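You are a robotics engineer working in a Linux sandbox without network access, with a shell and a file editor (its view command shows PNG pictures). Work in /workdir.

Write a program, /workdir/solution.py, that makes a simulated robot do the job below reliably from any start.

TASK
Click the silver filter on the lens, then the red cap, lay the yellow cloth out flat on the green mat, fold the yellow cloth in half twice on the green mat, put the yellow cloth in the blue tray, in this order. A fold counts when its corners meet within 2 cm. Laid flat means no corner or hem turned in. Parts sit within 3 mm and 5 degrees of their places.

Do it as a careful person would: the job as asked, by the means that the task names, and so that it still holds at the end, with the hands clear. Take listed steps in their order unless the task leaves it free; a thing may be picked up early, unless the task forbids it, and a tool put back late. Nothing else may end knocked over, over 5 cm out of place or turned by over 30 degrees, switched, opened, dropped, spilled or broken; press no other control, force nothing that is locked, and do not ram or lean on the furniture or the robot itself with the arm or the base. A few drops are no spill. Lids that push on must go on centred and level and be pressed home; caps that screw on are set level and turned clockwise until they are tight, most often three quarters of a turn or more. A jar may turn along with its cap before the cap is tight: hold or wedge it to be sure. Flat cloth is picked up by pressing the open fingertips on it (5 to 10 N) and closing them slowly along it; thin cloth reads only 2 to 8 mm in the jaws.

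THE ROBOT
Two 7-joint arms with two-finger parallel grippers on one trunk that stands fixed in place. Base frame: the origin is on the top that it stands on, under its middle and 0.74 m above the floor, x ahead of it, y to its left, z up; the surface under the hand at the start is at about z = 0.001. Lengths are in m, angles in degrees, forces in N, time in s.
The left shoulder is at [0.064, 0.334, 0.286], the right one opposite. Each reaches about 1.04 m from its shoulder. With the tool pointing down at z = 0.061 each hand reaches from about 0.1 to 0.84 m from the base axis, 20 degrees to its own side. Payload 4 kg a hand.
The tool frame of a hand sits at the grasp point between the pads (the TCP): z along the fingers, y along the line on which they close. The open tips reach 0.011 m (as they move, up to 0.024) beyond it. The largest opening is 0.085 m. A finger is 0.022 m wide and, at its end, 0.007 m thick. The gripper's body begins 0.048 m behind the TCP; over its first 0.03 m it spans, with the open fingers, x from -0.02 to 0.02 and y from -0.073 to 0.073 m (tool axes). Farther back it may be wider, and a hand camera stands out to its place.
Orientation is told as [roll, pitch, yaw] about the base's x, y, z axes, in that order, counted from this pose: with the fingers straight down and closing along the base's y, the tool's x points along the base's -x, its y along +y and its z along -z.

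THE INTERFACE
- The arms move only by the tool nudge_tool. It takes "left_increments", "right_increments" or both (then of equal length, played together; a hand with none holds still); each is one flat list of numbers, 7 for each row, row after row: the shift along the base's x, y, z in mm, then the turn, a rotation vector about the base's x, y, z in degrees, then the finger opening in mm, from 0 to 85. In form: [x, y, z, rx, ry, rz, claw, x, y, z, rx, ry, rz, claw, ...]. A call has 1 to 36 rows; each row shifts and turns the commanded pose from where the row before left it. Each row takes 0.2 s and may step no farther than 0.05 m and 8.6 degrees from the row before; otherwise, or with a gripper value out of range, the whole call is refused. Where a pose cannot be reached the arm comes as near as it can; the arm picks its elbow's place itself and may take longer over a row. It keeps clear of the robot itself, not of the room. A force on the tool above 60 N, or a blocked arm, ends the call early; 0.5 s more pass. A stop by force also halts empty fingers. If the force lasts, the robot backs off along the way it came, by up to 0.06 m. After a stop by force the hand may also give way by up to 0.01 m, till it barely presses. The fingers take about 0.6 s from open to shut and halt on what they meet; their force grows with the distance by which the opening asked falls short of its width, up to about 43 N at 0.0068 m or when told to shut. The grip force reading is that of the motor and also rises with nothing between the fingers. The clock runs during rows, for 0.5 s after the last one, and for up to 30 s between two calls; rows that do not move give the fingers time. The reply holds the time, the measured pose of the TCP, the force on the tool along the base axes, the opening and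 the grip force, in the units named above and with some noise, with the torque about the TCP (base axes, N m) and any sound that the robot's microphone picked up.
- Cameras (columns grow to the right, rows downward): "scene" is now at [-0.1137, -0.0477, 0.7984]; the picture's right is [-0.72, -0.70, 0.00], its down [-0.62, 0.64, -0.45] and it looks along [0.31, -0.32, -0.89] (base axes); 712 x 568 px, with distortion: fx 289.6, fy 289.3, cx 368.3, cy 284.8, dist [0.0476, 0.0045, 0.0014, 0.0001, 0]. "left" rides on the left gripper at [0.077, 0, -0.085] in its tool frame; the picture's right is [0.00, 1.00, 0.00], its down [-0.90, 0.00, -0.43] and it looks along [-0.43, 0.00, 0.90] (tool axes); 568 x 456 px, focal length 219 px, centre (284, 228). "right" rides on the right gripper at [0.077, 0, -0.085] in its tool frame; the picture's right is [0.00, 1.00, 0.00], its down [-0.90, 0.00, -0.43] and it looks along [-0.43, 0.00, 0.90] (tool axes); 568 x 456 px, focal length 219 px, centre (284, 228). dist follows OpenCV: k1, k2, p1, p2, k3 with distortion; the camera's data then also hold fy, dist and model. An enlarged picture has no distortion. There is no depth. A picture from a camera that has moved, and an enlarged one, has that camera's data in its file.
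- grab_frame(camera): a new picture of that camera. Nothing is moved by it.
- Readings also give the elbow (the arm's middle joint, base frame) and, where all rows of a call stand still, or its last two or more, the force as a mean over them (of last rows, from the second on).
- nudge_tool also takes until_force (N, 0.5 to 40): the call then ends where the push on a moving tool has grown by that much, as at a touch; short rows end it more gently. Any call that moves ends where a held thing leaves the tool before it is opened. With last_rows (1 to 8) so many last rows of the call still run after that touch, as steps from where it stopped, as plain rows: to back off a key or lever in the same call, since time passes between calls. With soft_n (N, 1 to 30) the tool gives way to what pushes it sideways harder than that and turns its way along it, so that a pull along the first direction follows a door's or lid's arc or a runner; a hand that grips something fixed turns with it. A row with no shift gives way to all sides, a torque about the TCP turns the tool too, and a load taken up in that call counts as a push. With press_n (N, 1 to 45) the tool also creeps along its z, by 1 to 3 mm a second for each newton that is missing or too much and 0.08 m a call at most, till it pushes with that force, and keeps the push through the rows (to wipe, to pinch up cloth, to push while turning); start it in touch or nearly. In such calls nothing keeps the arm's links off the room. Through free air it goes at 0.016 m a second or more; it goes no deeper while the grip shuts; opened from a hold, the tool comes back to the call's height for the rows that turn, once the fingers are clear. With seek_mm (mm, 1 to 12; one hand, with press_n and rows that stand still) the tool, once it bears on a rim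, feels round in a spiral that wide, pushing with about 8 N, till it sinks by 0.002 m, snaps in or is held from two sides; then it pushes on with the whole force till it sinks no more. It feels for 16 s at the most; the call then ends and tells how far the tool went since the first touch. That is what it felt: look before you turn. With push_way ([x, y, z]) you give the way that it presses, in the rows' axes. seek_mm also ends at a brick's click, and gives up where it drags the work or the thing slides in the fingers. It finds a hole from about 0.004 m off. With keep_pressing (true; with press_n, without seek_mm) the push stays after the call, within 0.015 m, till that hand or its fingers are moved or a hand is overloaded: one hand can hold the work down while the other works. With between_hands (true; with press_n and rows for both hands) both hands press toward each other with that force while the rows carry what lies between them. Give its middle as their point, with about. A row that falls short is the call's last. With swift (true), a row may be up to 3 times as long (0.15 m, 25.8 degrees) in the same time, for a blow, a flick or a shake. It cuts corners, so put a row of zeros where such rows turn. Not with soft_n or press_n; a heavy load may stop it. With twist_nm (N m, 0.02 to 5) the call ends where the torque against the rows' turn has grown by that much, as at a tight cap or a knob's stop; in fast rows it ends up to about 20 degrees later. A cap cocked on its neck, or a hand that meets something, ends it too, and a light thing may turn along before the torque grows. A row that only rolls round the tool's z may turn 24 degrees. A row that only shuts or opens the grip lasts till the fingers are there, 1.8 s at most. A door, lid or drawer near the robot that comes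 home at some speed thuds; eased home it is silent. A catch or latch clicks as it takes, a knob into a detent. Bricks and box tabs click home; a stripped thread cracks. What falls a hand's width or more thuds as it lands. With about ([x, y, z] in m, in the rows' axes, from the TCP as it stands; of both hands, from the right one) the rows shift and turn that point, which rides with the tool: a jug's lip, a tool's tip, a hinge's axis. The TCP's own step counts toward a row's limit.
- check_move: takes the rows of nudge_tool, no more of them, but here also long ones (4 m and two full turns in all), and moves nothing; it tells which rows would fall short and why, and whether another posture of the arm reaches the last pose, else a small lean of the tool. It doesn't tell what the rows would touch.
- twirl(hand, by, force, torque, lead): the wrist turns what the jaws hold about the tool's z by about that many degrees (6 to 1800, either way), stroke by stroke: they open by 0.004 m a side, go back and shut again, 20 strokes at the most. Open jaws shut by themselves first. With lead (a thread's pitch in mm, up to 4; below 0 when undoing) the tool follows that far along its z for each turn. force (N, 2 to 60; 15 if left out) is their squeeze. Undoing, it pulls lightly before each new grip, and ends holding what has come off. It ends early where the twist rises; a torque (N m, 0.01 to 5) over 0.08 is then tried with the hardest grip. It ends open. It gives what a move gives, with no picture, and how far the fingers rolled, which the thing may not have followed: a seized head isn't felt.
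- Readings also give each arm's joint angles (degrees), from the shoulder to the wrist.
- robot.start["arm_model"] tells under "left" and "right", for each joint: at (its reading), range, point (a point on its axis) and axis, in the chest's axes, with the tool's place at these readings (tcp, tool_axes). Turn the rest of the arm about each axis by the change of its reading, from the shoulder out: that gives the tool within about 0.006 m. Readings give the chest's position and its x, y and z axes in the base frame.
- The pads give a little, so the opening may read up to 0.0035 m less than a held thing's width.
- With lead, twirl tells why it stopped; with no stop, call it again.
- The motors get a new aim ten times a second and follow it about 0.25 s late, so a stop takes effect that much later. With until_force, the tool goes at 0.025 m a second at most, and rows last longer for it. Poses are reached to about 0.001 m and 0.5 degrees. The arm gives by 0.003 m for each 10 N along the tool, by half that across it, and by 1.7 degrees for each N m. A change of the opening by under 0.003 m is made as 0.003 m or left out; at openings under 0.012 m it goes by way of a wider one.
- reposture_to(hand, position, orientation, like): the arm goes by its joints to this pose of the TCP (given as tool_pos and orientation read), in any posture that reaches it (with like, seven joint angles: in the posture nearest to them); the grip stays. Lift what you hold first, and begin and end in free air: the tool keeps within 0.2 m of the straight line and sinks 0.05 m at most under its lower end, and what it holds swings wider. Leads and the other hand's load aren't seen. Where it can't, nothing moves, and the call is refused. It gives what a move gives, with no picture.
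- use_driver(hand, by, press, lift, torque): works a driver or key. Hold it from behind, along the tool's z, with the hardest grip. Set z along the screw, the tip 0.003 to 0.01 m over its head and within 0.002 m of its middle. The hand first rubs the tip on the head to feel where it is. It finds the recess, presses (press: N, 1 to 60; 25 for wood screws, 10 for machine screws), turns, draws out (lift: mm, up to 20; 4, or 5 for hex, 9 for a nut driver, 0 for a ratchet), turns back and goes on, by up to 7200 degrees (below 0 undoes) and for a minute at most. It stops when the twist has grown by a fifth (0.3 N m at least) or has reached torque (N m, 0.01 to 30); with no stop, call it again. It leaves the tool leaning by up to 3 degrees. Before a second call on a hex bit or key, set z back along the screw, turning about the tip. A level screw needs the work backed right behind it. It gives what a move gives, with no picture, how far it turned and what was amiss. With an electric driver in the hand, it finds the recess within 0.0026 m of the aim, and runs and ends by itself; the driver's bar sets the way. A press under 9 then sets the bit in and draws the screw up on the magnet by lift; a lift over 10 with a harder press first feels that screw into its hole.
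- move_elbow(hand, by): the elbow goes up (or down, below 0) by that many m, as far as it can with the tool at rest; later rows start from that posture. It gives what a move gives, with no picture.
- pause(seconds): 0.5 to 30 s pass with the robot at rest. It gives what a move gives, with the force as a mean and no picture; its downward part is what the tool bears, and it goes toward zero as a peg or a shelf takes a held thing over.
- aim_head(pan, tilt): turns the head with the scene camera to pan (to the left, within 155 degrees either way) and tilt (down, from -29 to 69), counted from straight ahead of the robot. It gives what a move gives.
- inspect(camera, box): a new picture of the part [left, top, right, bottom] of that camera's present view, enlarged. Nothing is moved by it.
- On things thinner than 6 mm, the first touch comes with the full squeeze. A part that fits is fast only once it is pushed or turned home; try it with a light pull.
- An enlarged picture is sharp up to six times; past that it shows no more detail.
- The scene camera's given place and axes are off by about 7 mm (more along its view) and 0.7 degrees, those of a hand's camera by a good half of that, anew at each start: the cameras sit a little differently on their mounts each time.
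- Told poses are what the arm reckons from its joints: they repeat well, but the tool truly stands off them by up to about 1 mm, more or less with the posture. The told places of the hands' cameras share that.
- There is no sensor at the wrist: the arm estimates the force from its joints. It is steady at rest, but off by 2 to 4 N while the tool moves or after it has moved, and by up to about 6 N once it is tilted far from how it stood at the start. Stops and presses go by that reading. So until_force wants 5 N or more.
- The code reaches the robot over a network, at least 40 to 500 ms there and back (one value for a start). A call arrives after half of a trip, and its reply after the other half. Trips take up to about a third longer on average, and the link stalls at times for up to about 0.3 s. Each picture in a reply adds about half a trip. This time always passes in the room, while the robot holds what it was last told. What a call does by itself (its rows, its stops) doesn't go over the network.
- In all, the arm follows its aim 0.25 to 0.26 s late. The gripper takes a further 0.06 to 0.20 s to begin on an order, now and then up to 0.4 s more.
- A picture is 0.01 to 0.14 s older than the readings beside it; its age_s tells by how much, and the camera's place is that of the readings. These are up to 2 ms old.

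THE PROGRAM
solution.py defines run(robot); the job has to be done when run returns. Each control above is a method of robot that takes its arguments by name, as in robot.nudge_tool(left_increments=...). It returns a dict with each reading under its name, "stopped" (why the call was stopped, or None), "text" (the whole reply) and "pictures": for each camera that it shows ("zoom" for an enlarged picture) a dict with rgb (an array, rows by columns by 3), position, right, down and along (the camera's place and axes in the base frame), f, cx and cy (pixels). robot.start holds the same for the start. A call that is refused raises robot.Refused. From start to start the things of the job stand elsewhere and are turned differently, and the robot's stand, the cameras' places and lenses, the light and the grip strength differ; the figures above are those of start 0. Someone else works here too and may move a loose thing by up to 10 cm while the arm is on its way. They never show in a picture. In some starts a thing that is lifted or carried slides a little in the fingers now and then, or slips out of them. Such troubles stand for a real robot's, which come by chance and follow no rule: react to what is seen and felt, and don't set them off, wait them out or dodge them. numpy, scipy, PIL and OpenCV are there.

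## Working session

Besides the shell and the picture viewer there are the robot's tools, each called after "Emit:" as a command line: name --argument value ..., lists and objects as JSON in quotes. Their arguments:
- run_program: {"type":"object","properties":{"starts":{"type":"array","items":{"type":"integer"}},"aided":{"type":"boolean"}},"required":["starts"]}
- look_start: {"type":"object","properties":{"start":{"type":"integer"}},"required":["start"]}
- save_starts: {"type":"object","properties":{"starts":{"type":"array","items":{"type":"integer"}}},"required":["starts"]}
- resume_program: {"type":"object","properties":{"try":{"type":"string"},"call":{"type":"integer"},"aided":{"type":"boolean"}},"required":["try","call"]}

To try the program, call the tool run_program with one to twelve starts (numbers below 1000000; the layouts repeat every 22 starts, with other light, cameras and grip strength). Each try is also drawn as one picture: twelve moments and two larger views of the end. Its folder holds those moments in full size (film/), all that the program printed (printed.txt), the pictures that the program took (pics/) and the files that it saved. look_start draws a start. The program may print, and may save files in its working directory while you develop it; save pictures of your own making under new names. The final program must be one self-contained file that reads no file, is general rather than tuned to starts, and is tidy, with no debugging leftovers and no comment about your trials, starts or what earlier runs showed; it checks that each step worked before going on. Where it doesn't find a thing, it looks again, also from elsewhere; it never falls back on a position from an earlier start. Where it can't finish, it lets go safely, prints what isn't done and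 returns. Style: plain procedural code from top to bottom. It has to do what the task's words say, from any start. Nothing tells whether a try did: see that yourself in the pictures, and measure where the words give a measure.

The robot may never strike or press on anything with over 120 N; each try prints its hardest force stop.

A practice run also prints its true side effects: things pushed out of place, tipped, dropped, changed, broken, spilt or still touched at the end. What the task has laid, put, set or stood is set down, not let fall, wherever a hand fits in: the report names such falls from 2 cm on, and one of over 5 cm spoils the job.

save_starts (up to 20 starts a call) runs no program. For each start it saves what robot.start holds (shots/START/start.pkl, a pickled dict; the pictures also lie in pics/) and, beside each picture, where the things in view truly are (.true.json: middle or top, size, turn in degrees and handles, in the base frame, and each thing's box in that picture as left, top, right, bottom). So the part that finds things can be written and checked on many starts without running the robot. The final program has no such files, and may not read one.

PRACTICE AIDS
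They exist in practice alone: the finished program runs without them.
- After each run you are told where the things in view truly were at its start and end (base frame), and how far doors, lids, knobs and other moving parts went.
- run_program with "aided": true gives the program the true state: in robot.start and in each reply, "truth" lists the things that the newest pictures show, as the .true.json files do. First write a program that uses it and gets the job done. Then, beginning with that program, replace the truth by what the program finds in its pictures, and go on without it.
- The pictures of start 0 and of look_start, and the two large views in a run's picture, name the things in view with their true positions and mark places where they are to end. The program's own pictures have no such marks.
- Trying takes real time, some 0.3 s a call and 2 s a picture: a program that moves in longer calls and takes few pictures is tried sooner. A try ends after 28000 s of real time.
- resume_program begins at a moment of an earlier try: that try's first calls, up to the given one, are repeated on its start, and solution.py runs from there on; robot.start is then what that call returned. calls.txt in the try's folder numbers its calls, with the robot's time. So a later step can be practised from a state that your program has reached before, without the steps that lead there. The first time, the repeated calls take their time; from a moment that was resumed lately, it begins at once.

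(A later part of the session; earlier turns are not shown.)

Emit:
run_program --starts '[110,111,112,113,114,115,117,121,122,124,127,131]' --aided true

```text
start 110: the program ran to its end; ended at 434 s after 162 calls; force stops 0; side effects: none; picture: runs/142_start110/film.png
truly, at the start (base frame, m): zoom lens middle [0.356, -0.072, 0.033], turned 12.0 degrees; silver filter middle [0.258, -0.094, 0.011], turned -125.0 degrees; red cap middle [0.036, -0.14, 0.008], turned 4.0 degrees; yellow cloth middle [0.236, -0.431, 0.012], its own corners [[0.077, -0.447, 0.014], [0.158, -0.63, 0.003], [0.346, -0.377, 0.003], [0.374, -0.277, 0.01]], 43% lying open; green mat top [0.228, -0.43, 0.002], turned 90.0 degrees; lens tray top [0.141, -0.83, 0.004], turned -92.0 degrees; dust blower middle [0.568, -0.37, 0.063], turned 90.0 degrees; white stock carton middle [0.558, -0.6, 0.038], turned -84.0 degrees; dusting brush middle [0.549, -0.481, 0.004], turned -65.0 degrees; white stock carton middle [0.57, -0.678, 0.038], turned -93.0 degrees; white stock carton middle [0.563, -0.24, 0.03], turned -86.0 degrees
truly, at the end (base frame, m): zoom lens middle [0.356, -0.072, 0.033], turned 12.0 degrees; silver filter middle [0.258, -0.094, 0.011], turned -125.0 degrees; red cap middle [0.036, -0.14, 0.008], turned 4.0 degrees; yellow cloth middle [0.12, -0.829, 0.011], its own corners [[0.191, -0.721, 0.005], [0.213, -0.751, 0.014], [0.186, -0.736, 0.015], [0.177, -0.738, 0.008]], 27% lying open; green mat top [0.228, -0.43, 0.002], turned 90.0 degrees; lens tray top [0.141, -0.83, 0.004], turned -92.0 degrees; wiring chart middle [0.517, 0.315, 0.133], turned -90.0 degrees; blue tray middle [0.141, -0.83, 0.014], turned -92.0 degrees; white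 stock carton middle [0.558, -0.756, 0.038], turned -88.0 degrees; blue patch plug middle [0.138, 0.095, 0.008], turned -25.0 degrees; white stock carton middle [0.57, -0.678, 0.038], turned -93.0 degrees; white stock carton middle [0.558, -0.6, 0.038], turned -84.0 degrees; green patch plug middle [0.103, 0.12, 0.008], turned -25.0 degrees

start 111: the program ran to its end; ended at 421 s after 154 calls; force stops 0; side effects: none; picture: runs/142_start111/film.png
truly, at the start (base frame, m): zoom lens middle [0.279, -0.128, 0.033], turned 10.0 degrees; silver filter middle [0.104, -0.129, 0.011], turned -93.0 degrees; red cap middle [0.191, -0.051, 0.007], turned -89.0 degrees; yellow cloth middle [0.192, -0.42, 0.012], its own corners [[0.036, -0.458, 0.015], [0.142, -0.629, 0.003], [0.293, -0.351, 0.003], [0.306, -0.248, 0.01]], 43% lying open; green mat top [0.228, -0.43, 0.002], turned 90.0 degrees; lens tray top [0.116, -0.829, 0.004], turned -92.0 degrees; dust blower middle [0.568, -0.37, 0.063], turned 90.0 degrees; white stock carton middle [0.558, -0.6, 0.038], turned -84.0 degrees; dusting brush middle [0.548, -0.481, 0.004], turned -65.0 degrees; white stock carton middle [0.563, -0.24, 0.03], turned -86.0 degrees; white stock carton middle [0.57, -0.678, 0.038], turned -93.0 degrees; white stock carton middle [0.558, -0.756, 0.038], turned -88.0 degrees
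truly, at the end (base frame, m): zoom lens middle [0.279, -0.128, 0.033], turned 10.0 degrees; silver filter middle [0.104, -0.129, 0.011], turned -93.0 degrees; red cap middle [0.191, -0.051, 0.007], turned -89.0 degrees; yellow cloth middle [0.107, -0.824, 0.01], its own corners [[0.185, -0.724, 0.01], [0.187, -0.739, 0.006], [0.162, -0.734, 0.009], [0.158, -0.752, 0.009]], 25% lying open; green mat top [0.228, -0.43, 0.002], turned 90.0 degrees; lens tray top [0.116, -0.829, 0.004], turned -92.0 degrees; wiring chart middle [0.517, 0.315, 0.133], turned -90.0 degrees; blue tray middle [0.116, -0.829, 0.014], turned -92.0 degrees; white stock carton middle [0.558, -0.756, 0.038], turned -88.0 degrees; white stock carton middle [0.57, -0.678, 0.038], turned -93.0 degrees; blue patch plug middle [0.138, 0.095, 0.008], turned -25.0 degrees; white stock carton middle [0.558, -0.6, 0.038], turned -84.0 degrees; green patch plug middle [0.103, 0.12, 0.008], turned -25.0 degrees

start 112: the program ran to its end; ended at 454 s after 169 calls; force stops 0; side effects: none; picture: runs/142_start112/film.png
truly, at the start (base frame, m): zoom lens middle [0.224, -0.127, 0.033], turned 80.0 degrees; silver filter middle [0.352, -0.07, 0.011], turned 91.0 degrees; red cap middle [0.133, -0.03, 0.007], turned -67.0 degrees; yellow cloth middle [0.205, -0.415, 0.012], its own corners [[0.057, -0.475, 0.016], [0.184, -0.628, 0.003], [0.297, -0.334, 0.003], [0.296, -0.229, 0.011]], 43% lying open; green mat top [0.228, -0.43, 0.002], turned 90.0 degrees; lens tray top [0.195, -0.834, 0.004], turned -86.0 degrees; dust blower middle [0.568, -0.37, 0.063], turned 90.0 degrees; white stock carton middle [0.558, -0.6, 0.038], turned -84.0 degrees; dusting brush middle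 [0.549, -0.481, 0.004], turned -65.0 degrees; white stock carton middle [0.57, -0.678, 0.038], turned -93.0 degrees; white stock carton middle [0.563, -0.24, 0.03], turned -86.0 degrees; white stock carton middle [0.558, -0.756, 0.038], turned -88.0 degrees
truly, at the end (base frame, m): zoom lens middle [0.224, -0.127, 0.033], turned 80.0 degrees; silver filter middle [0.352, -0.07, 0.011], turned 91.0 degrees; red cap middle [0.133, -0.03, 0.007], turned -67.0 degrees; yellow cloth middle [0.187, -0.834, 0.009], its own corners [[0.24, -0.723, 0.006], [0.28, -0.749, 0.013], [0.256, -0.74, 0.017], [0.237, -0.739, 0.014]], 28% lying open; green mat top [0.228, -0.43, 0.002], turned 90.0 degrees; lens tray top [0.195, -0.834, 0.004], turned -86.0 degrees; wiring chart middle [0.517, 0.315, 0.133], turned -90.0 degrees; blue tray middle [0.195, -0.834, 0.014], turned -86.0 degrees; white stock carton middle [0.558, -0.756, 0.038], turned -88.0 degrees; white stock carton middle [0.57, -0.678, 0.038], turned -93.0 degrees; blue patch plug middle [0.138, 0.095, 0.008], turned -25.0 degrees; white stock carton middle [0.558, -0.6, 0.038], turned -84.0 degrees; green patch plug middle [0.103, 0.12, 0.008], turned -25.0 degrees

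start 113: the program ran to its end; ended at 411 s after 157 calls; force stops 0; side effects: none; picture: runs/142_start113/film.png
truly, at the start (base frame, m): zoom lens middle [0.227, -0.059, 0.033], turned -151.0 degrees; silver filter middle [0.128, -0.099, 0.011], turned 117.0 degrees; red cap middle [0.02, -0.126, 0.007], turned 120.0 degrees; yellow cloth middle [0.238, -0.47, 0.012], its own corners [[0.097, -0.547, 0.015], [0.243, -0.685, 0.003], [0.319, -0.378, 0.003], [0.306, -0.275, 0.01]], 43% lying open; green mat top [0.228, -0.43, 0.002], turned 90.0 degrees; lens tray top [0.145, -0.835, 0.004], turned -87.0 degrees; white stock carton middle [0.558, -0.6, 0.038], turned -84.0 degrees; white stock carton middle [0.57, -0.678, 0.038], turned -93.0 degrees; white stock carton middle [0.558, -0.756, 0.038], turned -88.0 degrees; dusting brush middle [0.548, -0.481, 0.004], turned -65.0 degrees; white stock carton middle [0.563, -0.24, 0.03], turned -86.0 degrees; white stock carton middle [0.57, -0.834, 0.038], turned -99.0 degrees; dust blower middle [0.568, -0.37, 0.063], turned 90.0 degrees; wiring chart middle [0.517, 0.315, 0.133], turned -90.0 degrees; blue tray middle [0.145, -0.835, 0.014], turned -87.0 degrees
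truly, at the end (base frame, m): zoom lens middle [0.227, -0.059, 0.033], turned -151.0 degrees; silver filter middle [0.128, -0.099, 0.011], turned 117.0 degrees; red cap middle [0.02, -0.126, 0.007], turned 120.0 degrees; yellow cloth middle [0.135, -0.841, 0.01], its own corners [[0.21, -0.733, 0.005], [0.218, -0.751, 0.008], [0.196, -0.747, 0.021], [0.19, -0.755, 0.01]], 27% lying open; green mat top [0.228, -0.43, 0.002], turned 90.0 degrees; lens tray top [0.145, -0.835, 0.004], turned -87.0 degrees; wiring chart middle [0.517, 0.315, 0.133], turned -90.0 degrees; blue tray middle [0.145, -0.835, 0.014], turned -87.0 degrees; white stock carton middle [0.558, -0.756, 0.038], turned -88.0 degrees; blue patch plug middle [0.138, 0.095, 0.008], turned -25.0 degrees; white stock carton middle [0.57, -0.678, 0.038], turned -93.0 degrees; white stock carton middle [0.558, -0.6, 0.038], turned -84.0 degrees; green patch plug middle [0.103, 0.12, 0.008], turned -25.0 degrees

start 114: the program ran to its end; ended at 496 s after 188 calls; force stops 0; side effects: none; picture: runs/142_start114/film.png
truly, at the start (base frame, m): zoom lens middle [0.031, -0.12, 0.033], turned -42.0 degrees; silver filter middle [0.328, -0.086, 0.011], turned -64.0 degrees; red cap middle [0.101, -0.037, 0.007], turned -78.0 degrees; yellow cloth middle [0.282, -0.451, 0.012], its own corners [[0.162, -0.557, 0.015], [0.334, -0.658, 0.003], [0.341, -0.345, 0.003], [0.306, -0.246, 0.011]], 42% lying open; green mat top [0.228, -0.43, 0.002], turned 90.0 degrees; lens tray top [0.109, -0.834, 0.004], turned -89.0 degrees; dust blower middle [0.568, -0.37, 0.063], turned 90.0 degrees; white stock carton middle [0.558, -0.6, 0.038], turned -84.0 degrees; dusting brush middle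 [0.549, -0.481, 0.004], turned -65.0 degrees; white stock carton middle [0.57, -0.678, 0.038], turned -93.0 degrees; white stock carton middle [0.563, -0.24, 0.03], turned -86.0 degrees; white stock carton middle [0.558, -0.756, 0.038], turned -88.0 degrees
truly, at the end (base frame, m): zoom lens middle [0.031, -0.12, 0.033], turned -42.0 degrees; silver filter middle [0.328, -0.086, 0.011], turned -64.0 degrees; red cap middle [0.101, -0.037, 0.007], turned -78.0 degrees; yellow cloth middle [0.097, -0.838, 0.01], its own corners [[0.173, -0.737, 0.005], [0.178, -0.749, 0.005], [0.169, -0.743, 0.017], [0.147, -0.756, 0.008]], 26% lying open; green mat top [0.228, -0.43, 0.002], turned 90.0 degrees; lens tray top [0.109, -0.834, 0.004], turned -89.0 degrees; wiring chart middle [0.517, 0.315, 0.133], turned -90.0 degrees; blue tray middle [0.109, -0.834, 0.014], turned -89.0 degrees; white stock carton middle [0.558, -0.756, 0.038], turned -88.0 degrees; blue patch plug middle [0.138, 0.095, 0.008], turned -25.0 degrees; white stock carton middle [0.57, -0.678, 0.038], turned -93.0 degrees; white stock carton middle [0.558, -0.6, 0.038], turned -84.0 degrees; green patch plug middle [0.103, 0.12, 0.008], turned -25.0 degrees

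start 115: the program ran to its end; ended at 590 s after 223 calls; force stops 0; side effects: none; picture: runs/142_start115/film.png
truly, at the start (base frame, m): zoom lens middle [0.299, -0.083, 0.033], turned -56.0 degrees; silver filter middle [0.148, -0.071, 0.011], turned -176.0 degrees; red cap middle [0.052, -0.103, 0.007], turned 61.0 degrees; yellow cloth middle [0.249, -0.392, 0.012], its own corners [[0.138, -0.507, 0.015], [0.318, -0.596, 0.003], [0.3, -0.281, 0.003], [0.255, -0.186, 0.01]], 42% lying open; green mat top [0.228, -0.43, 0.002], turned 90.0 degrees; lens tray top [0.142, -0.843, 0.004], turned -88.0 degrees; white stock carton middle [0.563, -0.24, 0.03], turned -86.0 degrees; dust blower middle [0.568, -0.37, 0.063], turned 90.0 degrees; white stock carton middle [0.558, -0.6, 0.038], turned -84.0 degrees; dusting brush middle [0.549, -0.481, 0.004], turned -65.0 degrees; white stock carton middle [0.57, -0.678, 0.038], turned -93.0 degrees
truly, at the end (base frame, m): zoom lens middle [0.299, -0.083, 0.033], turned -56.0 degrees; silver filter middle [0.148, -0.071, 0.011], turned -176.0 degrees; red cap middle [0.052, -0.103, 0.007], turned 61.0 degrees; yellow cloth middle [0.279, -0.471, 0.012], its own corners [[0.266, -0.336, 0.01], [0.332, -0.666, 0.016], [0.284, -0.52, 0.003], [0.248, -0.285, 0.02]], 38% lying open; green mat top [0.228, -0.43, 0.002], turned 90.0 degrees; lens tray top [0.142, -0.843, 0.004], turned -88.0 degrees; wiring chart middle [0.517, 0.315, 0.133], turned -90.0 degrees; white stock carton middle [0.558, -0.6, 0.038], turned -84.0 degrees; white stock carton middle [0.57, -0.678, 0.038], turned -93.0 degrees; white stock carton middle [0.558, -0.756, 0.038], turned -88.0 degrees; blue tray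 middle [0.142, -0.843, 0.014], turned -88.0 degrees; dusting brush middle [0.549, -0.481, 0.004], turned -65.0 degrees; blue patch plug middle [0.138, 0.095, 0.008], turned -25.0 degrees; white stock carton middle [0.57, -0.834, 0.038], turned -99.0 degrees; green patch plug middle [0.103, 0.12, 0.008], turned -25.0 degrees

start 117: the program ran to its end; ended at 668 s after 224 calls; force stops 0; side effects: none; picture: runs/142_start117/film.png
truly, at the start (base frame, m): zoom lens middle [0.348, -0.041, 0.033], turned -134.0 degrees; silver filter middle [0.174, -0.042, 0.011], turned 27.0 degrees; red cap middle [0.083, -0.083, 0.007], turned 136.0 degrees; yellow cloth middle [0.225, -0.4, 0.012], its own corners [[0.116, -0.517, 0.015], [0.297, -0.602, 0.003], [0.274, -0.287, 0.003], [0.228, -0.193, 0.011]], 43% lying open; green mat top [0.228, -0.38, 0.002], turned 90.0 degrees; lens tray top [0.158, -0.793, 0.004], turned -89.0 degrees; white stock carton middle [0.558, -0.55, 0.038], turned -84.0 degrees; dusting brush middle [0.549, -0.431, 0.004], turned -65.0 degrees; dust blower middle [0.568, -0.32, 0.063], turned 90.0 degrees; white stock carton middle [0.57, -0.628, 0.038], turned -93.0 degrees; white stock carton middle [0.558, -0.706, 0.038], turned -88.0 degrees; white stock carton middle [0.563, -0.19, 0.03], turned -86.0 degrees; white stock carton middle [0.57, -0.784, 0.038], turned -99.0 degrees
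truly, at the end (base frame, m): zoom lens middle [0.348, -0.041, 0.033], turned -134.0 degrees; silver filter middle [0.174, -0.042, 0.011], turned 27.0 degrees; red cap middle [0.083, -0.083, 0.007], turned 136.0 degrees; yellow cloth middle [0.175, -0.329, 0.012], its own corners [[0.352, -0.35, 0.004], [0.128, -0.163, 0.009], [0.155, -0.274, 0.003], [0.144, -0.52, 0.043]], 40% lying open; green mat top [0.228, -0.38, 0.002], turned 90.0 degrees; lens tray top [0.158, -0.793, 0.004], turned -89.0 degrees; wiring chart middle [0.517, 0.365, 0.133], turned -90.0 degrees; dust blower middle [0.568, -0.32, 0.063], turned 90.0 degrees; dusting brush middle [0.549, -0.431, 0.004], turned -65.0 degrees; blue patch plug middle [0.138, 0.145, 0.008], turned -25.0 degrees; white stock carton middle [0.558, -0.55, 0.038], turned -84.0 degrees; green patch plug middle [0.103, 0.17, 0.008], turned -25.0 degrees; white stock carton middle [0.563, -0.19, 0.03], turned -86.0 degrees

start 121: the program ran to its end; ended at 418 s after 157 calls; force stops 0; side effects: none; picture: runs/142_start121/film.png
truly, at the start (base frame, m): zoom lens middle [0.29, -0.135, 0.033], turned 160.0 degrees; silver filter middle [0.143, -0.12, 0.011], turned -12.0 degrees; red cap middle [0.167, 0.017, 0.007], turned 60.0 degrees; yellow cloth middle [0.202, -0.45, 0.012], its own corners [[0.063, -0.529, 0.015], [0.211, -0.664, 0.003], [0.282, -0.356, 0.003], [0.266, -0.253, 0.011]], 43% lying open; green mat top [0.228, -0.43, 0.002], turned 90.0 degrees; lens tray top [0.16, -0.837, 0.004], turned -90.0 degrees; white stock carton middle [0.563, -0.24, 0.03], turned -86.0 degrees; dust blower middle [0.568, -0.37, 0.063], turned 90.0 degrees; dusting brush middle [0.548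, -0.481, 0.004], turned -65.0 degrees; white stock carton middle [0.558, -0.6, 0.038], turned -84.0 degrees; white stock carton middle [0.57, -0.678, 0.038], turned -93.0 degrees; wiring chart middle [0.517, 0.315, 0.133], turned -90.0 degrees; white stock carton middle [0.558, -0.756, 0.038], turned -88.0 degrees
truly, at the end (base frame, m): zoom lens middle [0.29, -0.135, 0.033], turned 160.0 degrees; silver filter middle [0.143, -0.12, 0.011], turned -12.0 degrees; red cap middle [0.167, 0.017, 0.007], turned 60.0 degrees; yellow cloth middle [0.15, -0.839, 0.01], its own corners [[0.226, -0.736, 0.005], [0.231, -0.751, 0.007], [0.219, -0.748, 0.016], [0.198, -0.763, 0.008]], 26% lying open; green mat top [0.228, -0.43, 0.002], turned 90.0 degrees; lens tray top [0.16, -0.837, 0.004], turned -90.0 degrees; wiring chart middle [0.517, 0.315, 0.133], turned -90.0 degrees; blue tray middle [0.16, -0.837, 0.014], turned -90.0 degrees; white stock carton middle [0.558, -0.756, 0.038], turned -88.0 degrees; white stock carton middle [0.57, -0.678, 0.038], turned -93.0 degrees; blue patch plug middle [0.138, 0.095, 0.008], turned -25.0 degrees; white stock carton middle [0.558, -0.6, 0.038], turned -84.0 degrees; green patch plug middle [0.103, 0.12, 0.008], turned -25.0 degrees

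start 122: the program ran to its end; ended at 544 s after 183 calls; force stops 0; side effects: none; picture: runs/142_start122/film.png
truly, at the start (base frame, m): zoom lens middle [0.211, -0.022, 0.033], turned 90.0 degrees; silver filter middle [0.109, 0.015, 0.011], turned 164.0 degrees; red cap middle [0.03, -0.094, 0.008], turned -167.0 degrees; yellow cloth middle [0.247, -0.365, 0.012], its own corners [[0.101, -0.431, 0.015], [0.237, -0.579, 0.003], [0.334, -0.279, 0.003], [0.328, -0.175, 0.011]], 43% lying open; green mat top [0.228, -0.38, 0.002], turned 90.0 degrees; lens tray top [0.116, -0.776, 0.004], turned -92.0 degrees; white stock carton middle [0.558, -0.55, 0.038], turned -84.0 degrees; white stock carton middle [0.57, -0.628, 0.038], turned -93.0 degrees; dusting brush middle [0.548, -0.431, 0.004], turned -65.0 degrees; white stock carton middle [0.558, -0.706, 0.038], turned -88.0 degrees; dust blower middle [0.568, -0.32, 0.063], turned 90.0 degrees; white stock carton middle [0.563, -0.19, 0.03], turned -86.0 degrees; white stock carton middle [0.57, -0.784, 0.038], turned -99.0 degrees
truly, at the end (base frame, m): zoom lens middle [0.211, -0.022, 0.033], turned 90.0 degrees; silver filter middle [0.109, 0.015, 0.011], turned 164.0 degrees; red cap middle [0.03, -0.094, 0.008], turned -167.0 degrees; yellow cloth middle [0.101, -0.776, 0.012], its own corners [[0.157, -0.66, 0.005], [0.174, -0.681, 0.009], [0.162, -0.677, 0.012], [0.15, -0.68, 0.008]], 25% lying open; green mat top [0.228, -0.38, 0.002], turned 90.0 degrees; lens tray top [0.116, -0.776, 0.004], turned -92.0 degrees; wiring chart middle [0.517, 0.365, 0.133], turned -90.0 degrees; blue tray middle [0.116, -0.776, 0.014], turned -92.0 degrees; blue patch plug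 middle [0.138, 0.145, 0.008], turned -25.0 degrees; green patch plug middle [0.103, 0.17, 0.008], turned -25.0 degrees; white stock carton middle [0.558, -0.706, 0.038], turned -88.0 degrees; white stock carton middle [0.57, -0.628, 0.038], turned -93.0 degrees; white stock carton middle [0.558, -0.55, 0.038], turned -84.0 degrees

start 124: the program ran to its end; ended at 428 s after 158 calls; force stops 0; side effects: none; picture: runs/142_start124/film.png
truly, at the start (base frame, m): zoom lens middle [0.224, -0.127, 0.033], turned -163.0 degrees; silver filter middle [0.39, -0.061, 0.011], turned -35.0 degrees; red cap middle [0.077, -0.094, 0.007], turned 51.0 degrees; yellow cloth middle [0.238, -0.425, 0.012], its own corners [[0.104, -0.513, 0.015], [0.26, -0.639, 0.003], [0.311, -0.327, 0.003], [0.288, -0.225, 0.01]], 43% lying open; green mat top [0.228, -0.43, 0.002], turned 90.0 degrees; lens tray top [0.168, -0.824, 0.004], turned -90.0 degrees; white stock carton middle [0.563, -0.24, 0.03], turned -86.0 degrees; white stock carton middle [0.558, -0.6, 0.038], turned -84.0 degrees; dusting brush middle [0.549, -0.481, 0.004], turned -65.0 degrees; white stock carton middle [0.57, -0.678, 0.038], turned -93.0 degrees; dust blower middle [0.568, -0.37, 0.063], turned 90.0 degrees; white stock carton middle [0.558, -0.756, 0.038], turned -88.0 degrees
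truly, at the end (base frame, m): zoom lens middle [0.224, -0.127, 0.033], turned -163.0 degrees; silver filter middle [0.39, -0.061, 0.011], turned -35.0 degrees; red cap middle [0.077, -0.094, 0.007], turned 51.0 degrees; yellow cloth middle [0.158, -0.823, 0.01], its own corners [[0.23, -0.723, 0.011], [0.232, -0.73, 0.01], [0.215, -0.733, 0.008], [0.211, -0.745, 0.019]], 25% lying open; green mat top [0.228, -0.43, 0.002], turned 90.0 degrees; lens tray top [0.168, -0.824, 0.004], turned -90.0 degrees; wiring chart middle [0.517, 0.315, 0.133], turned -90.0 degrees; blue tray middle [0.168, -0.824, 0.014], turned -90.0 degrees; white stock carton middle [0.558, -0.756, 0.038], turned -88.0 degrees; white stock carton middle [0.57, -0.678, 0.038], turned -93.0 degrees; blue patch plug middle [0.138, 0.095, 0.008], turned -25.0 degrees; white stock carton middle [0.558, -0.6, 0.038], turned -84.0 degrees; green patch plug middle [0.103, 0.12, 0.008], turned -25.0 degrees

start 127: the program ran to its end; ended at 455 s after 171 calls; force stops 0; side effects: none; picture: runs/142_start127/film.png
truly, at the start (base frame, m): zoom lens middle [0.316, -0.112, 0.033], turned -94.0 degrees; silver filter middle [0.22, -0.07, 0.011], turned 57.0 degrees; red cap middle [0.136, -0.069, 0.007], turned -68.0 degrees; yellow cloth middle [0.259, -0.412, 0.012], its own corners [[0.102, -0.443, 0.015], [0.199, -0.618, 0.003], [0.364, -0.349, 0.003], [0.383, -0.247, 0.011]], 43% lying open; green mat top [0.228, -0.43, 0.002], turned 90.0 degrees; lens tray top [0.257, -0.835, 0.004], turned -85.0 degrees; dust blower middle [0.568, -0.37, 0.063], turned 90.0 degrees; dusting brush middle [0.549, -0.481, 0.004], turned -65.0 degrees; white stock carton middle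 [0.558, -0.6, 0.038], turned -84.0 degrees; white stock carton middle [0.57, -0.678, 0.038], turned -93.0 degrees; white stock carton middle [0.563, -0.24, 0.03], turned -86.0 degrees; white stock carton middle [0.558, -0.756, 0.038], turned -88.0 degrees
truly, at the end (base frame, m): zoom lens middle [0.316, -0.112, 0.033], turned -94.0 degrees; silver filter middle [0.22, -0.07, 0.011], turned 57.0 degrees; red cap middle [0.136, -0.069, 0.007], turned -68.0 degrees; yellow cloth middle [0.24, -0.838, 0.011], its own corners [[0.266, -0.716, 0.006], [0.314, -0.729, 0.014], [0.308, -0.75, 0.007], [0.313, -0.767, 0.007]], 28% lying open; green mat top [0.228, -0.43, 0.002], turned 90.0 degrees; lens tray top [0.257, -0.835, 0.004], turned -85.0 degrees; wiring chart middle [0.517, 0.315, 0.133], turned -90.0 degrees; blue tray middle [0.257, -0.835, 0.014], turned -85.0 degrees; white stock carton middle [0.558, -0.756, 0.038], turned -88.0 degrees; white stock carton middle [0.57, -0.678, 0.038], turned -93.0 degrees; white stock carton middle [0.558, -0.6, 0.038], turned -84.0 degrees; blue patch plug middle [0.138, 0.095, 0.008], turned -25.0 degrees; white stock carton middle [0.57, -0.834, 0.038], turned -99.0 degrees; green patch plug middle [0.103, 0.12, 0.008], turned -25.0 degrees

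start 131: the program ran to its end; ended at 644 s after 212 calls; force stops 0; side effects: none; picture: runs/142_start131/film.png
truly, at the start (base frame, m): zoom lens middle [0.221, -0.414, 0.033], turned -91.0 degrees; silver filter middle [0.351, -0.466, 0.011], turned 24.0 degrees; red cap middle [0.263, -0.517, 0.007], turned 67.0 degrees; yellow cloth middle [0.142, -0.064, 0.012], its own corners [[0.24, 0.064, 0.015], [0.051, 0.131, 0.003], [0.105, -0.181, 0.003], [0.16, -0.269, 0.011]], 43% lying open; green mat top [0.172, -0.07, 0.002], turned -90.0 degrees; lens tray top [0.306, 0.344, 0.004], turned 88.0 degrees; yellow patch plug middle [0.332, -0.575, 0.008], turned 155.0 degrees; red patch plug middle [0.402, -0.585, 0.008], turned 155.0 degrees; white patch plug middle [0.367, -0.63, 0.008], turned 155.0 degrees; green patch plug middle [0.297, -0.62, 0.008], turned 155.0 degrees; blue patch plug middle [0.262, -0.595, 0.008], turned 155.0 degrees
truly, at the end (base frame, m): zoom lens middle [0.221, -0.414, 0.033], turned -91.0 degrees; silver filter middle [0.351, -0.466, 0.011], turned 24.0 degrees; red cap middle [0.263, -0.517, 0.007], turned 67.0 degrees; yellow cloth middle [0.195, 0.02, 0.006], its own corners [[0.21, 0.146, 0.006], [0.28, 0.221, 0.012], [0.374, -0.111, 0.003], [0.131, -0.148, 0.004]], 71% lying open; green mat top [0.172, -0.07, 0.002], turned -90.0 degrees; lens tray top [0.306, 0.344, 0.004], turned 88.0 degrees; yellow patch plug middle [0.332, -0.575, 0.008], turned 155.0 degrees; red patch plug middle [0.402, -0.585, 0.008], turned 155.0 degrees; blue patch plug middle [0.262, -0.595, 0.008], turned 155.0 degrees; white patch plug middle [0.367, -0.63, 0.008], turned 155.0 degrees; green patch plug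 middle [0.297, -0.62, 0.008], turned 155.0 degrees; blue tray middle [0.306, 0.344, 0.014], turned 88.0 degrees
```

```bash
cd /workdir; python3 dev/lg.py 142 | sed 's/{S /{/g; s/} {/ | /g'
```

```text
110| #24:0.43 Dff #49:0.94 L #74:1.02 Dhh 0 0 #103:0.52<3/7> FSstripf2,-3,5h0,3,10 {[40, 32] | grip T 28,3,13 B 26,2,7} !{right  out of reach, approached as far as arm can: row 1'] | J1 8,-3,5 @-32,103,3 | J2 -33,11,11 @-38,106,3} 1 37 2 0 {seen Tf -30,10,12 Bf 0,-1,3 | hem 9 [-1, 1] | patted Tf -26,10,11 Bf 6,-2,3 Bh 0,-18,5 Th -2,-14,5} #145:0.26<38/39> I {433 lies_in_tray True} end<38/38>
111| #24:0.43 Dff #49:0.88 L #73:0.98 Dhh 2 0 #102:0.51<9/10> FSstripf2,-9,9h4,-1,11 {[47, 91] | grip T 27,1,12 B 15,0,11 | J1 6,-7,5 @-52,103,3 | J2 -11,3,3 @-74,114,9} 0 2 {seen Tf -9,0,3 Bf 2,-1,9 | hem 3 [-3, 0] | patted Tf -5,0,3 Bf 10,5,6 Bh -15,-27,6 Th 1,-25,6} #137:0.26<42/42> I {420 lies_in_tray True} end<38/38>
112| #24:0.44 Dff #51:0.95 L #75:1.01 Dhh 2 1 #104:0.53<29/29> FSstripf22,17,3h-13,21,4 {[68, 55] | grip T 25,7,4 B 36,-2,8 | J1 24,18,3 @-41,109,12 | J2 -27,28,11 @-44,109,3} 99 99 49 99 33 37 {seen Tf 0,-1,10 Bf 22,-29,4 | hem -5 [-30, 21] | patted Tf -9,13,10 Bf 24,-14,3 Bh 6,-19,7 Th 1,-7,4} #151:0.29<44/44> I {453 lies_in_tray True} end<47/48>
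113| #26:0.44 Dff #51:0.96 L #76:0.99 Dhh 1 1 #105:0.52<3/7> FSstripf1,-3,7h2,3,10 {[68, 36] | grip T 26,2,9 B 24,1,4 | J1 8,-1,6 @-58,110,4 | J2 -21,3,5 @-58,115,3} 3 1 {seen Tf -16,2,4 Bf 4,0,3 | hem 6 [-2, 0] | patted Tf -11,3,4 Bf 8,1,3 Bh -18,-29,6 Th -2,-23,6} #140:0.26<41/41> I {410 lies_in_tray True} end<29/30>
114| #24:0.44 DffmrmrmrTROUBLE125thefingersdidnotcatchthecloth[([0.193,- #51:0.44 Dhf #80:0.95 L #106:1.02 Dhh 0 2 #136:0.53<8/8> FSstripf7,0,4h0,8,5 {[96, 36] | grip T 29,2,7 B 24,0,3 | J1 6,1,7 @-52,113,3 | J2 -13,-2,5 @-78,130,3} 0 1 {seen Tf -12,0,3 Bf 0,1,3 | hem 3 [1, -2]} !{1 (right ): held thing left tool | patted Tf -7,0,3 Bf 7,1,4 Bh -6,-32,6 Th -4,-4,12} #171:0.25<36/36> I {495 lies_in_tray True} end<32/32>
115| #24:0.43 Dffmr #53:0.88 L #79:1.00 Dhh 1 1 !{1 (left ): held thing left tool} #108:0.51<16/16> FSstripf1,-3,5h-8,14,3 {[84, 40] | grip T 15,16,10 B 22,10,15 | J1 -7,-7,6 @4,148,13 | J2 -1,-1,4 @-95,154,6} 0 2 {seen Tf 1,-2,4 Bf 1,-1,6 | hem -5 [-1, 1] | patted Tf 5,-2,4 Bf 6,-1,6 Bh -1,-20,8 Th 1,-15,6} #143:0.26<20/20> I {418 lies_in_tray False} #172:0.09<62/62> Uf #195:0.17<166/166> Ufmr :0.38 {LIMIT} end<>
117| #24:0.44 Dff #49:0.97 L #74:1.02 Dhh 1 2 #103:0.52<20/22> FSstripf4,-7,5h5,-20,11 {[80, 40] | grip T 40,-3,10 B 17,15,3 | J1 6,27,24 @55,81,12 | J2 -14,-7,4 @-173,156,4} 0 99 2 99 1 12 {seen Tf 11,-26,20 Bf 21,-57,4 | hem -12 [-10, 8] | patted Tf -5,11,19 Bf 17,-24,3 Bh 12,-11,9 Th 27,-38,20} #152:0.25<59/59> Dhf #177:0.22<85/85> Uf #199:0.34 Dff :0.42 {LIMIT} end<>
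121| #24:0.43 Dff #49:0.77 L #75:1.01 Dhh 2 2 #104:0.51<6/6> FSstripf5,-1,5h0,-3,6 {[95, 35] | grip T 23,3,18 B 20,1,7} !{right  out of reach, approached as far as arm can: row 1'] | J1 5,-2,5 @-54,110,3 | J2 -15,2,4 @-51,115,3} 3 1 {seen Tf -16,2,3 Bf -2,1,3 | hem 7 [0, -2] | patted Tf -12,2,3 Bf 2,0,3 Bh -23,-26,6 Th -6,-5,6} #140:0.26<37/37> I {417 lies_in_tray True} end<38/39>
122| #24:0.43 Dffmr !{3 (right ): held thing left tool | TROUBLE 121 the cloth has slipped from the fingers } #46:0.43 Dffmr #75:0.70 L #101:0.99 Dhh 1 1 #130:0.51<3/6> FSstripf0,3,4h-1,1,9 {[29, 44] | grip T 29,12,17 B 24,8,3 | J1 3,1,16 @-9,141,4} !{right  out of reach, approached as far as arm can: row 1'] | J2 -28,7,7 @-96,140,3} 0 29 {seen Tf -26,7,8 Bf 0,0,3 | hem 2 [7, -28] | patted Tf -12,3,5 Bf 14,-3,3 Bh -1,-21,6 Th 0,-19,6} #166:0.25<27/27> I {542 lies_in_tray True} end<27/27>
124| #24:0.44 Dff #51:0.84 L #77:0.99 Dhh 1 1 #106:0.52<5/6> FSstripf5,-3,5h3,-5,5 {[32, 44] | grip T 29,6,19 B 18,0,15 | J1 0,-4,5 @-35,125,3 | J2 -6,-2,6 @-86,134,8} 1 1 {seen Tf -6,-6,7 Bf 0,-4,9 | hem -1 [-1, 1] | patted Tf -1,-6,6 Bf 5,-4,8 Bh -9,-25,13 Th 2,-27,6} #141:0.25<25/26> I {427 lies_in_tray True} end<29/30>
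127| #24:0.43 Dffmr #53:0.94 L #77:0.98 Dhh 2 0 #106:0.52<6/6> FSstripf0,2,4h6,-3,3 {[95, 103] | grip T 27,3,8 B 22,5,3} !{right  out of reach, approached as far as arm can: row 1'] | J1 18,1,4 @-39,120,3 | J2 -25,22,10 @-64,115,3} 1 99 1 99 0 99 {seen Tf 4,-2,12 Bf 34,-37,3 | hem -3 X | patted Tf 8,0,9 Bf 38,-37,3 Bh -13,-9,7 Th 1,-3,9} #154:0.29<59/59> I {454 lies_in_tray True} end<69/69>
131| #25:0.43 Dff !{3 (left ): held thing left tool | TROUBLE 108 the cloth has slipped from the fingers } #45:0.42 Dff #72:0.59 Dffmlml #107:0.68 L #134:0.73 Dhh #161:0.59 Dff !{3 (left ): held thing left tool | TROUBLE 514 the cloth has slipped from the fingers } #181:0.59 Dff :0.71 {LIMIT} end<>
```

```bash
cd /workdir; python3 - <<'E'
import glob,cv2,numpy as np
ims=[]
for st in (110,111,113,114,115,121,122,124):
    f=sorted(glob.glob(f'runs/142_start{st}/pics/*zoom.png'))[-1]
    v=cv2.resize(cv2.imread(f),(426,342),interpolation=cv2.INTER_AREA); cv2.putText(v,str(st),(3,14),0,0.5,(255,255,255)); ims.append(v)
cv2.imwrite('my/m.png',np.vstack([np.hstack(ims[:4]),np.hstack(ims[4:])]))
E
ls dev | tr '\n' ' '; ls runs | sed 's/_start.*//' | uniq -c | awk '{printf "%s:%s ", $2,$1}'
```

```text
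base.py c1.py c2.py dbg.py ds.py e1.py e10.py e11.py e12.py e13.py e14.py e15.py e16.py e17.py e18.py e19.py e2.py e20.py e21.py e22.py e3.py e4.py e5.py e6.py e7.py e8.py e9.py e_cloth_v1.py e_cloth_v2.py e_flip64.py ev.py ev2.py ev3.py f1.py f1b.py fs.py fs1.py kin.py last.sh lay.py lg.py load.py lowv.py m1.py m2.py m3.py map.py mk.sh mock.py mont.py outl.py p1.py p2.py p3.py p4.py q1.py q10.py q11.py q12.py q13.py q14.py q15.py q16.py q17.py q18.py q19.py q2.py q20.py q21.py q22.py q23.py q24.py q25.py q26.py q27.py q28.py q29.py q3.py q30.py q31.py q32.py q33.py q34.py q35.py q36.py q37.py q38.py q39.py q4.py q40.py q41.py q42.py q43.py q44.py q45.py q46.py q47.py q48.py q49.py q5.py q50.py q6.py q7.py q8.py q9.py show.sh src_v1 src_v3 src_v4 src_v5 src_v6 src_v7 src_v8 st.py states.py t1.py t10.py t11.py t12.py t13.py t14.py t15.py t2.py t20.py t21.py t22.py t23.py t24.py t25.py t26.py t3.py t30.py t31.py t4.py t5.py t6.py t7.py t8.py t9.py tv.py v.py w.py x.sh x1.py z.sh zs.sh 003:1 004:1 005:1 006:1 007:1 008:1 009:1 010:1 011:1 012:1 013:1 014:1 015:1 016:1 017:1 018:1 019:1 020:1 021:1 022:1 023:1 024:1 025:1 026:1 027:1 028:1 029:1 030:1 031:1 032:1 033:1 034:1 035:1 036:1 037:4 038:1 039:3 040:4 041:2 042:1 043:2 044:4 045:1 046:1 047:4 048:1 049:1 050:1 051:1 052:1 053:1 054:1 055:3 056:1 057:1 058:1 059:1 060:1 061:1 062:1 063:1 064:1 065:1 066:1 067:6 068:1 069:1 070:1 071:1 072:1 073:1 074:1 075:1 076:1 077:1 078:1 079:1 080:1 081:1 082:6 083:12 084:1 085:1 086:1 087:1 088:1 089:1 090:1 091:1 092:1 093:1 094:1 095:1 096:1 097:1 098:1 099:1 100:1 101:12 102:12 103:8 104:10 105:12 106:1 107:1 108:12 109:1 110:1 111:1 112:12 113:1 114:1 115:1 116:12 117:1 118:12 119:1 120:1 121:1 122:1 123:1 124:1 125:1 126:1 127:1 128:1 129:1 130:1 131:1 132:1 133:1 134:1 135:1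 136:1 137:1 138:1 139:12 140:1 141:1 142:12 
```

View /workdir/my/m.png

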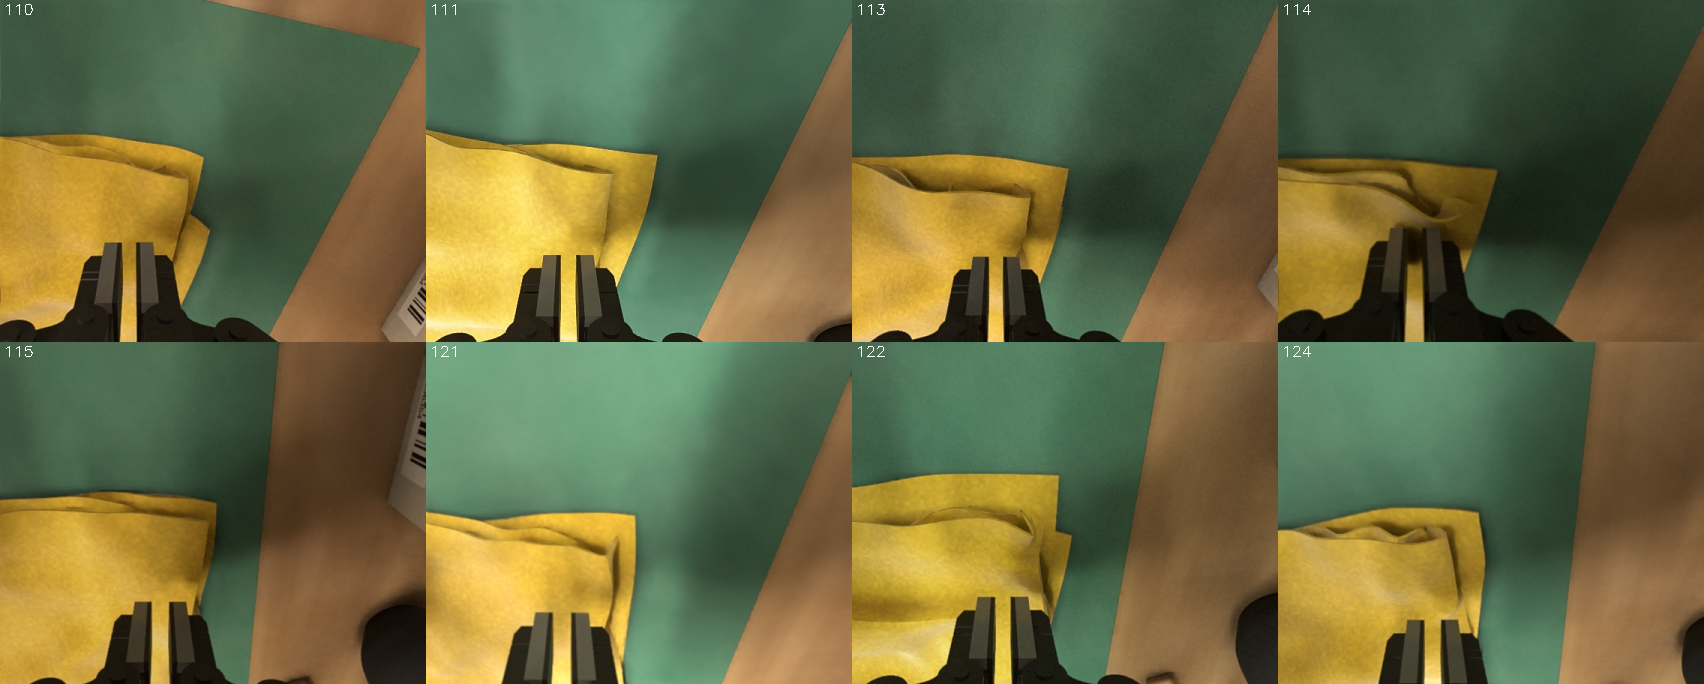

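```bash
cd /workdir; python3 dev/lg.py 139 | sed 's/{S /{/g; s/} {/ | /g' | sed 's/#24.*FSstrip/ /; s/| released[^|]*//' | cut -c1-420; echo; python3 dev/lg.py 118 | cut -c1-420; cat runs/118_start11/log.txt | cut -c1-200 | tail -22
```

```text
44| {0.009}  f-8,-11,5h-9,5,9 {[32, 112] | grip T 6,20,21 B 4,1,5 f -6,-10,5 | J1 -4,-6,4 y-38 | J2 -10,1,4 y-34} r0 l30 r1 l45 r2 l39 r2 l40 {landed Tf 1,20,6 Bf -7,-35,7 Bh -105,-119,10 Th -38,13,28 | patted Tf 1,21,7 Bf 16,-39,3 Bh -105,-120,5 Th 14,4,3} #164:0.28<178/178> {rejected} I {1 lies_in_tray False} end<182/182>
45| {0.0}  f1,-3,5h3,0,7 {[64, 45] | grip T 1,8,7 B 1,0,5 f 0,-3,6 | J1 1,-4,5 y-9 | J2 -12,1,7 y-35} r2 l1 {landed Tf -9,4,7 Bf 3,2,8 Bh -42,-11,18 Th -43,-1,21 | patted Tf -9,5,6 Bf 4,2,7 Bh -26,-10,7 Th -24,-3,8} #142:0.25<33/33> {rejected} I {1 lies_in_tray False} end<28/28>
46| {0.009}  f-10,-14,4h-9,8,3 {[101, 101] | grip T 7,23,8 B 3,4,8 f -10,-14,4 | J1 -13,2,3 y-10 | J2 -21,5,6 y-10} r99 l37 r99 l1 r99 l1 r99 l0 {landed Tf 14,0,10 Bf 36,-189,9 Bh -113,-214,13 Th -42,7,23 | patted Tf 14,-3,9 Bf 36,-189,9 Bh -115,-216,8 Th -21,10,3} #164:0.35 Dhf #189:0.32<360/360> Uh :0.31<385/385> {LIMIT} end<385/385>
48| {0.0}  f3,-5,6h4,-7,4 {[80, 44] | grip T 2,3,12 B 1,-3,13 f 3,-5,6 | J1 3,-4,5 y-18 | J2 -11,1,3 y-35} r1 l1 {landed Tf -8,1,3 Bf 3,0,3 Bh -42,-13,27 Th -42,-5,26 | patted Tf -7,0,3 Bf 4,0,5 Bh -10,-19,6 Th -10,-8,7} #147:0.26<23/23> {rejected} I {1 lies_in_tray True} end<22/22>
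50| {0.009}  f-2,-8,6h-5,5,4 {[77, 44] | grip T 1,22,9 B 1,10,4 f -2,-8,7 | J1 0,-8,6 y-30 | J2 -8,-4,3 y-29} r1 l0 {landed Tf -2,-3,3 Bf 6,0,3 Bh -43,0,16 Th -44,11,22 | patted Tf -2,-3,3 Bf 6,0,3 Bh -42,-6,6 Th -24,3,5} #166:0.26<50/50> {rejected} I {1 lies_in_tray True} end<60/60>
52| {0.009}  f-6,-9,5h-10,12,7 {[84, 95] | grip T 1,21,15 B 3,0,6 f -3,-9,5 | J1 -5,-4,4 y-21 | J2 -12,0,3 y-23} r2 l2 {landed Tf -5,5,3 Bf 1,4,12 Bh -85,-147,9 Th -44,11,27 | patted Tf -5,6,6 Bf 15,0,3 Bh -87,-147,9 Th -25,11,8} #143:0.24<179/179> {rejected} I {1 lies_in_tray True} end<175/175>
55| {0.0}  f-2,-5,4h3,-3,6 {[67, 88] | grip T 6,14,25 B 2,11,11 f -2,-5,4 | J1 -3,-2,4 y-13 | J2 -12,4,4 y-33} r2 l1 {landed Tf -7,5,5 Bf 5,1,3 Bh -41,0,19 Th -35,5,36 | patted Tf -7,5,3 Bf 5,1,3 Bh -18,4,5 Th 3,12,3} #118:0.25<24/24> {rejected} I {1 lies_in_tray True} end<29/30>
56| {0.0}  f5,-3,7h5,-30,3 {[80, 32] | grip T 18,-25,7 B 2,10,2 f 8,-1,6 | J1 8,-1,5 y-18 | J2 -21,7,7 y-36} r0 l20 {landed Tf -10,5,7 Bf 12,-5,5 Bh -32,-8,8 Th -27,-38,19 | patted Tf -9,5,5 Bf 19,-6,3 Bh -26,-5,7 Th -5,-34,6} #149:0.26<46/46> {rejected} I {1 lies_in_tray False} end<45/45>
59| {0.009}  f-11,-9,3h-8,12,3 {[48, 41] | grip T 1,14,9 B 0,2,2 f -10,-9,3 | J1 -9,-8,3 y-25 | J2 -9,-7,3 y-40} r0 l0 {landed Tf -10,-4,3 Bf 0,2,16 Bh -45,-8,13 Th -44,4,22 | patted Tf -17,-14,3 Bf 3,3,3 Bh -46,-12,6 Th -27,1,6} #143:0.26<53/53> I {1 lies_in_tray True} end<57/57>
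61| {0.009} #24:0.43 Dff !{9 (right ): held thing left tool | TROUBLE 119 the cloth has slipped from the fingers } #47:0.34 Dff #72:0.33 Uh #95:0.46<229/229> Dff #119:0.61 Dff #144:0.73 L :1.00 {LIMIT} end<>
64| {0.0} #24:0.45 Dff #49:0.83 L #75:1.02 Dhh #100:1.02 Dff #124:0.93 L #149:1.03 Dhf :1.04 {LIMIT} end<>
65| {0.009} #25:0.43 Dffmlml #60:0.52 Dfh!220.0['lefthandoutofreach,approachedasfarasthearmcan:row4(row4:joint4atitsend(1isatthes !{left  out of reach, approached as far as arm can: row 1 (row 1: joint 4 at its end (1 is | miss ['right', 'left']    ! 224.7 ['left hand out of reach, approached as far as the arm can: row 5 } !{left  out of reach, approached as far as arm can: row 5 (row 5: joint 4 at its end (1 is} !{l

0| {T} #24:0.44 Dhhmrmr #57:1.03 Dhh r1 l99 r1 l0 r1 l0 r2 l0 #107:0.51<10/15> Dhh #131:0.41 Dhh #156:0.92 L #180:1.02 Dhh r2 l2 #210:0.53<21/21> F r0 l22=18 r0 l24=21 r0 l24=22 r0 l26=23 #268:0.26<18/19> {rejected} I {1 lies_in_tray True} end<25/31>
1| {F} #24:0.43 Dff #50:0.98 L #74:1.01 Dhh r28 l0 r27 l0 r29 l1 r29 l0 #124:0.51<6/7> F r1 l2=32 #155:0.26<27/28> I {1 lies_in_tray True} end<26/26>
2| {T} #24:0.44 Dhh #49:1.01 L #74:1.00 Dhh #98:1.03 Dhh r0 l2 #128:0.52<11/16> F r1 l27=26 r1 l28=27 r2 l30=28 r2 l31=29 #186:0.26<31/32> I er8>6 {1 lies_in_tray True} end<37/37>
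4| {F} #24:0.42 Dffmrmr #57:0.88 L #82:1.00 Dhh r1 l1 #111:0.50<3/4> F r0 l1=18 #142:0.25<18/18> {rejected} I !{12 (right ): held thing left tool} {1 lies_in_tray True} end<19/19>
6| {T} #24:0.42 Dhhmrmr !{3 (right ): held thing left tool} {TROUBLE 118 the cloth has slipped from the fingers } #50:0.42 Dhh #79:0.82 L #105:1.01 Dhh #129:1.02 Dhhmr r1 l2 #166:0.46<14/20> Dhh #191:0.44 Dhh #216:1.01 L #241:1.01 Dhh :1.03 {LIMIT} end<>
8| {T} #24:0.43 Dhh #53:1.00 L #79:1.01 Dhh r1 l2 #108:0.51<9/9> F r0 l15=17 r0 l19=22 r0 l41=27 r0 l30=31 #166:0.26<142/142> I {1 lies_in_tray True} end<147/147>
11| {F} #24:0.42 Dff #49:1.00 L #73:1.00 Dhh r2 l1 #102:0.50<5/6> F r0 l2=18 #133:0.26<18/18> I {1 lies_in_tray True} end<20/20>
12| {F} #24:0.43 Dff #49:0.96 L #74:0.98 Dhh r2 l1 #103:0.51<7/7> F r0 l16=14 r3 l17=16 r0 l20=17 r0 l19=19 #161:0.26<24/24> I {1 lies_in_tray True} end<29/29>
15| {T} #24:0.43 Dhh #49:1.02 Dhh r99 l1 r0 l1 #85:0.51<11/11> F r49 l1=9 r49 l1=8 r1 l1=8 #134:0.27<13/17> I {1 lies_in_tray True} end<10/15>
17| {T} #24:0.43 Dhh #53:0.98 L #78:0.99 Dhh r99 l2 r99 l2 r0 l1 #121:0.51<5/5> F r1 l2=8 #152:0.27<20/20> I er9>6 {1 lies_in_tray True} end<17/18>
20| {F} #24:0.43 Dff #53:0.94 L #79:0.99 Dhh r2 l1 #108:0.51<8/8> F r0 l14=13 r0 l20=16 r0 l18=17 r0 l19=17 #166:0.26<28/28> {rejected} I {1 lies_in_tray True} end<29/29>
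21| {T} #25:0.45 Dhh #52:0.99 L er11>8 el9>4 #82:0.98 Dhh r0 l1 r0 l2 #121:0.51<15/16> F r0 l14=17 r1 l25=29 r1 l28=32 r1 l29=32 #181:0.28<34/34> {rejected} I {1 lies_in_tray True} end<36/37>
F
  74 see_cloth #24 (a0.427,[200,338,139,311],(0.43,[[63,-529,15],[211,-664,3],[282,-356,3],[266,-253,11]]))
    draw_open [(97,-523,91,0,12),(236,-279,128,0,0)] ff [24, 37]
  145 see_cloth #49 (a1.002,[346,354,482,256],(0.94,[[118,-565,5],[464,-526,3],[421,-172,4],[151,-266,38]]))
    lay_out [(433,-500,95,0,0),(397,-206,98,0,0)]  [24, 24]
  202 see_cloth #73 (a1.003,[346,354,344,349],(0.98,[[112,-576,3],[462,-565,6],[464,-220,5],[116,-226,5]]))
    draw_open [(428,-542,90,0,0),(427,-244,90,0,0)] hh [37, 41]
  FLAW r2
  FLAW l1
  TRUE landed [[455,-571,9],[438,-567,18],[433,-229,15],[447,-227,3]] 0.48
  HANDS [[435,-545],[423,-252],[460,-568],[446,-226],[999,42]] [27, 27] tries 1
  266 see_cloth #102 (a0.509,[177,345,173,360],(0.51,[[456,-571,3],[452,-568,5],[450,-225,9],[448,-225,3]]))
    fold [(300,-255,355,0,0),(419,-263,175,3,0)]  [75, 44]
  FLAW r0
  FLAW l2=18
  TRUE landed [[453,-256,3],[455,-274,5],[453,-282,27],[448,-282,13]] 0.25
  HANDS [[305,-285],[426,-286],[280,-254],[452,-256],[14,1000]] [41, 41] tries 1
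  357 see_cloth #133 (a0.261,[183,179,171,162],(0.27,[[453,-256,3],[455,-274,4],[454,-262,6],[454,-264,5]]))
    into_tray [(284,-396,218,-5,-4)]  [41]
  1 lies_in_tray True
  TRUE end [[221,-737,5],[233,-753,7],[221,-750,10],[224,-749,8]] 0.27
```

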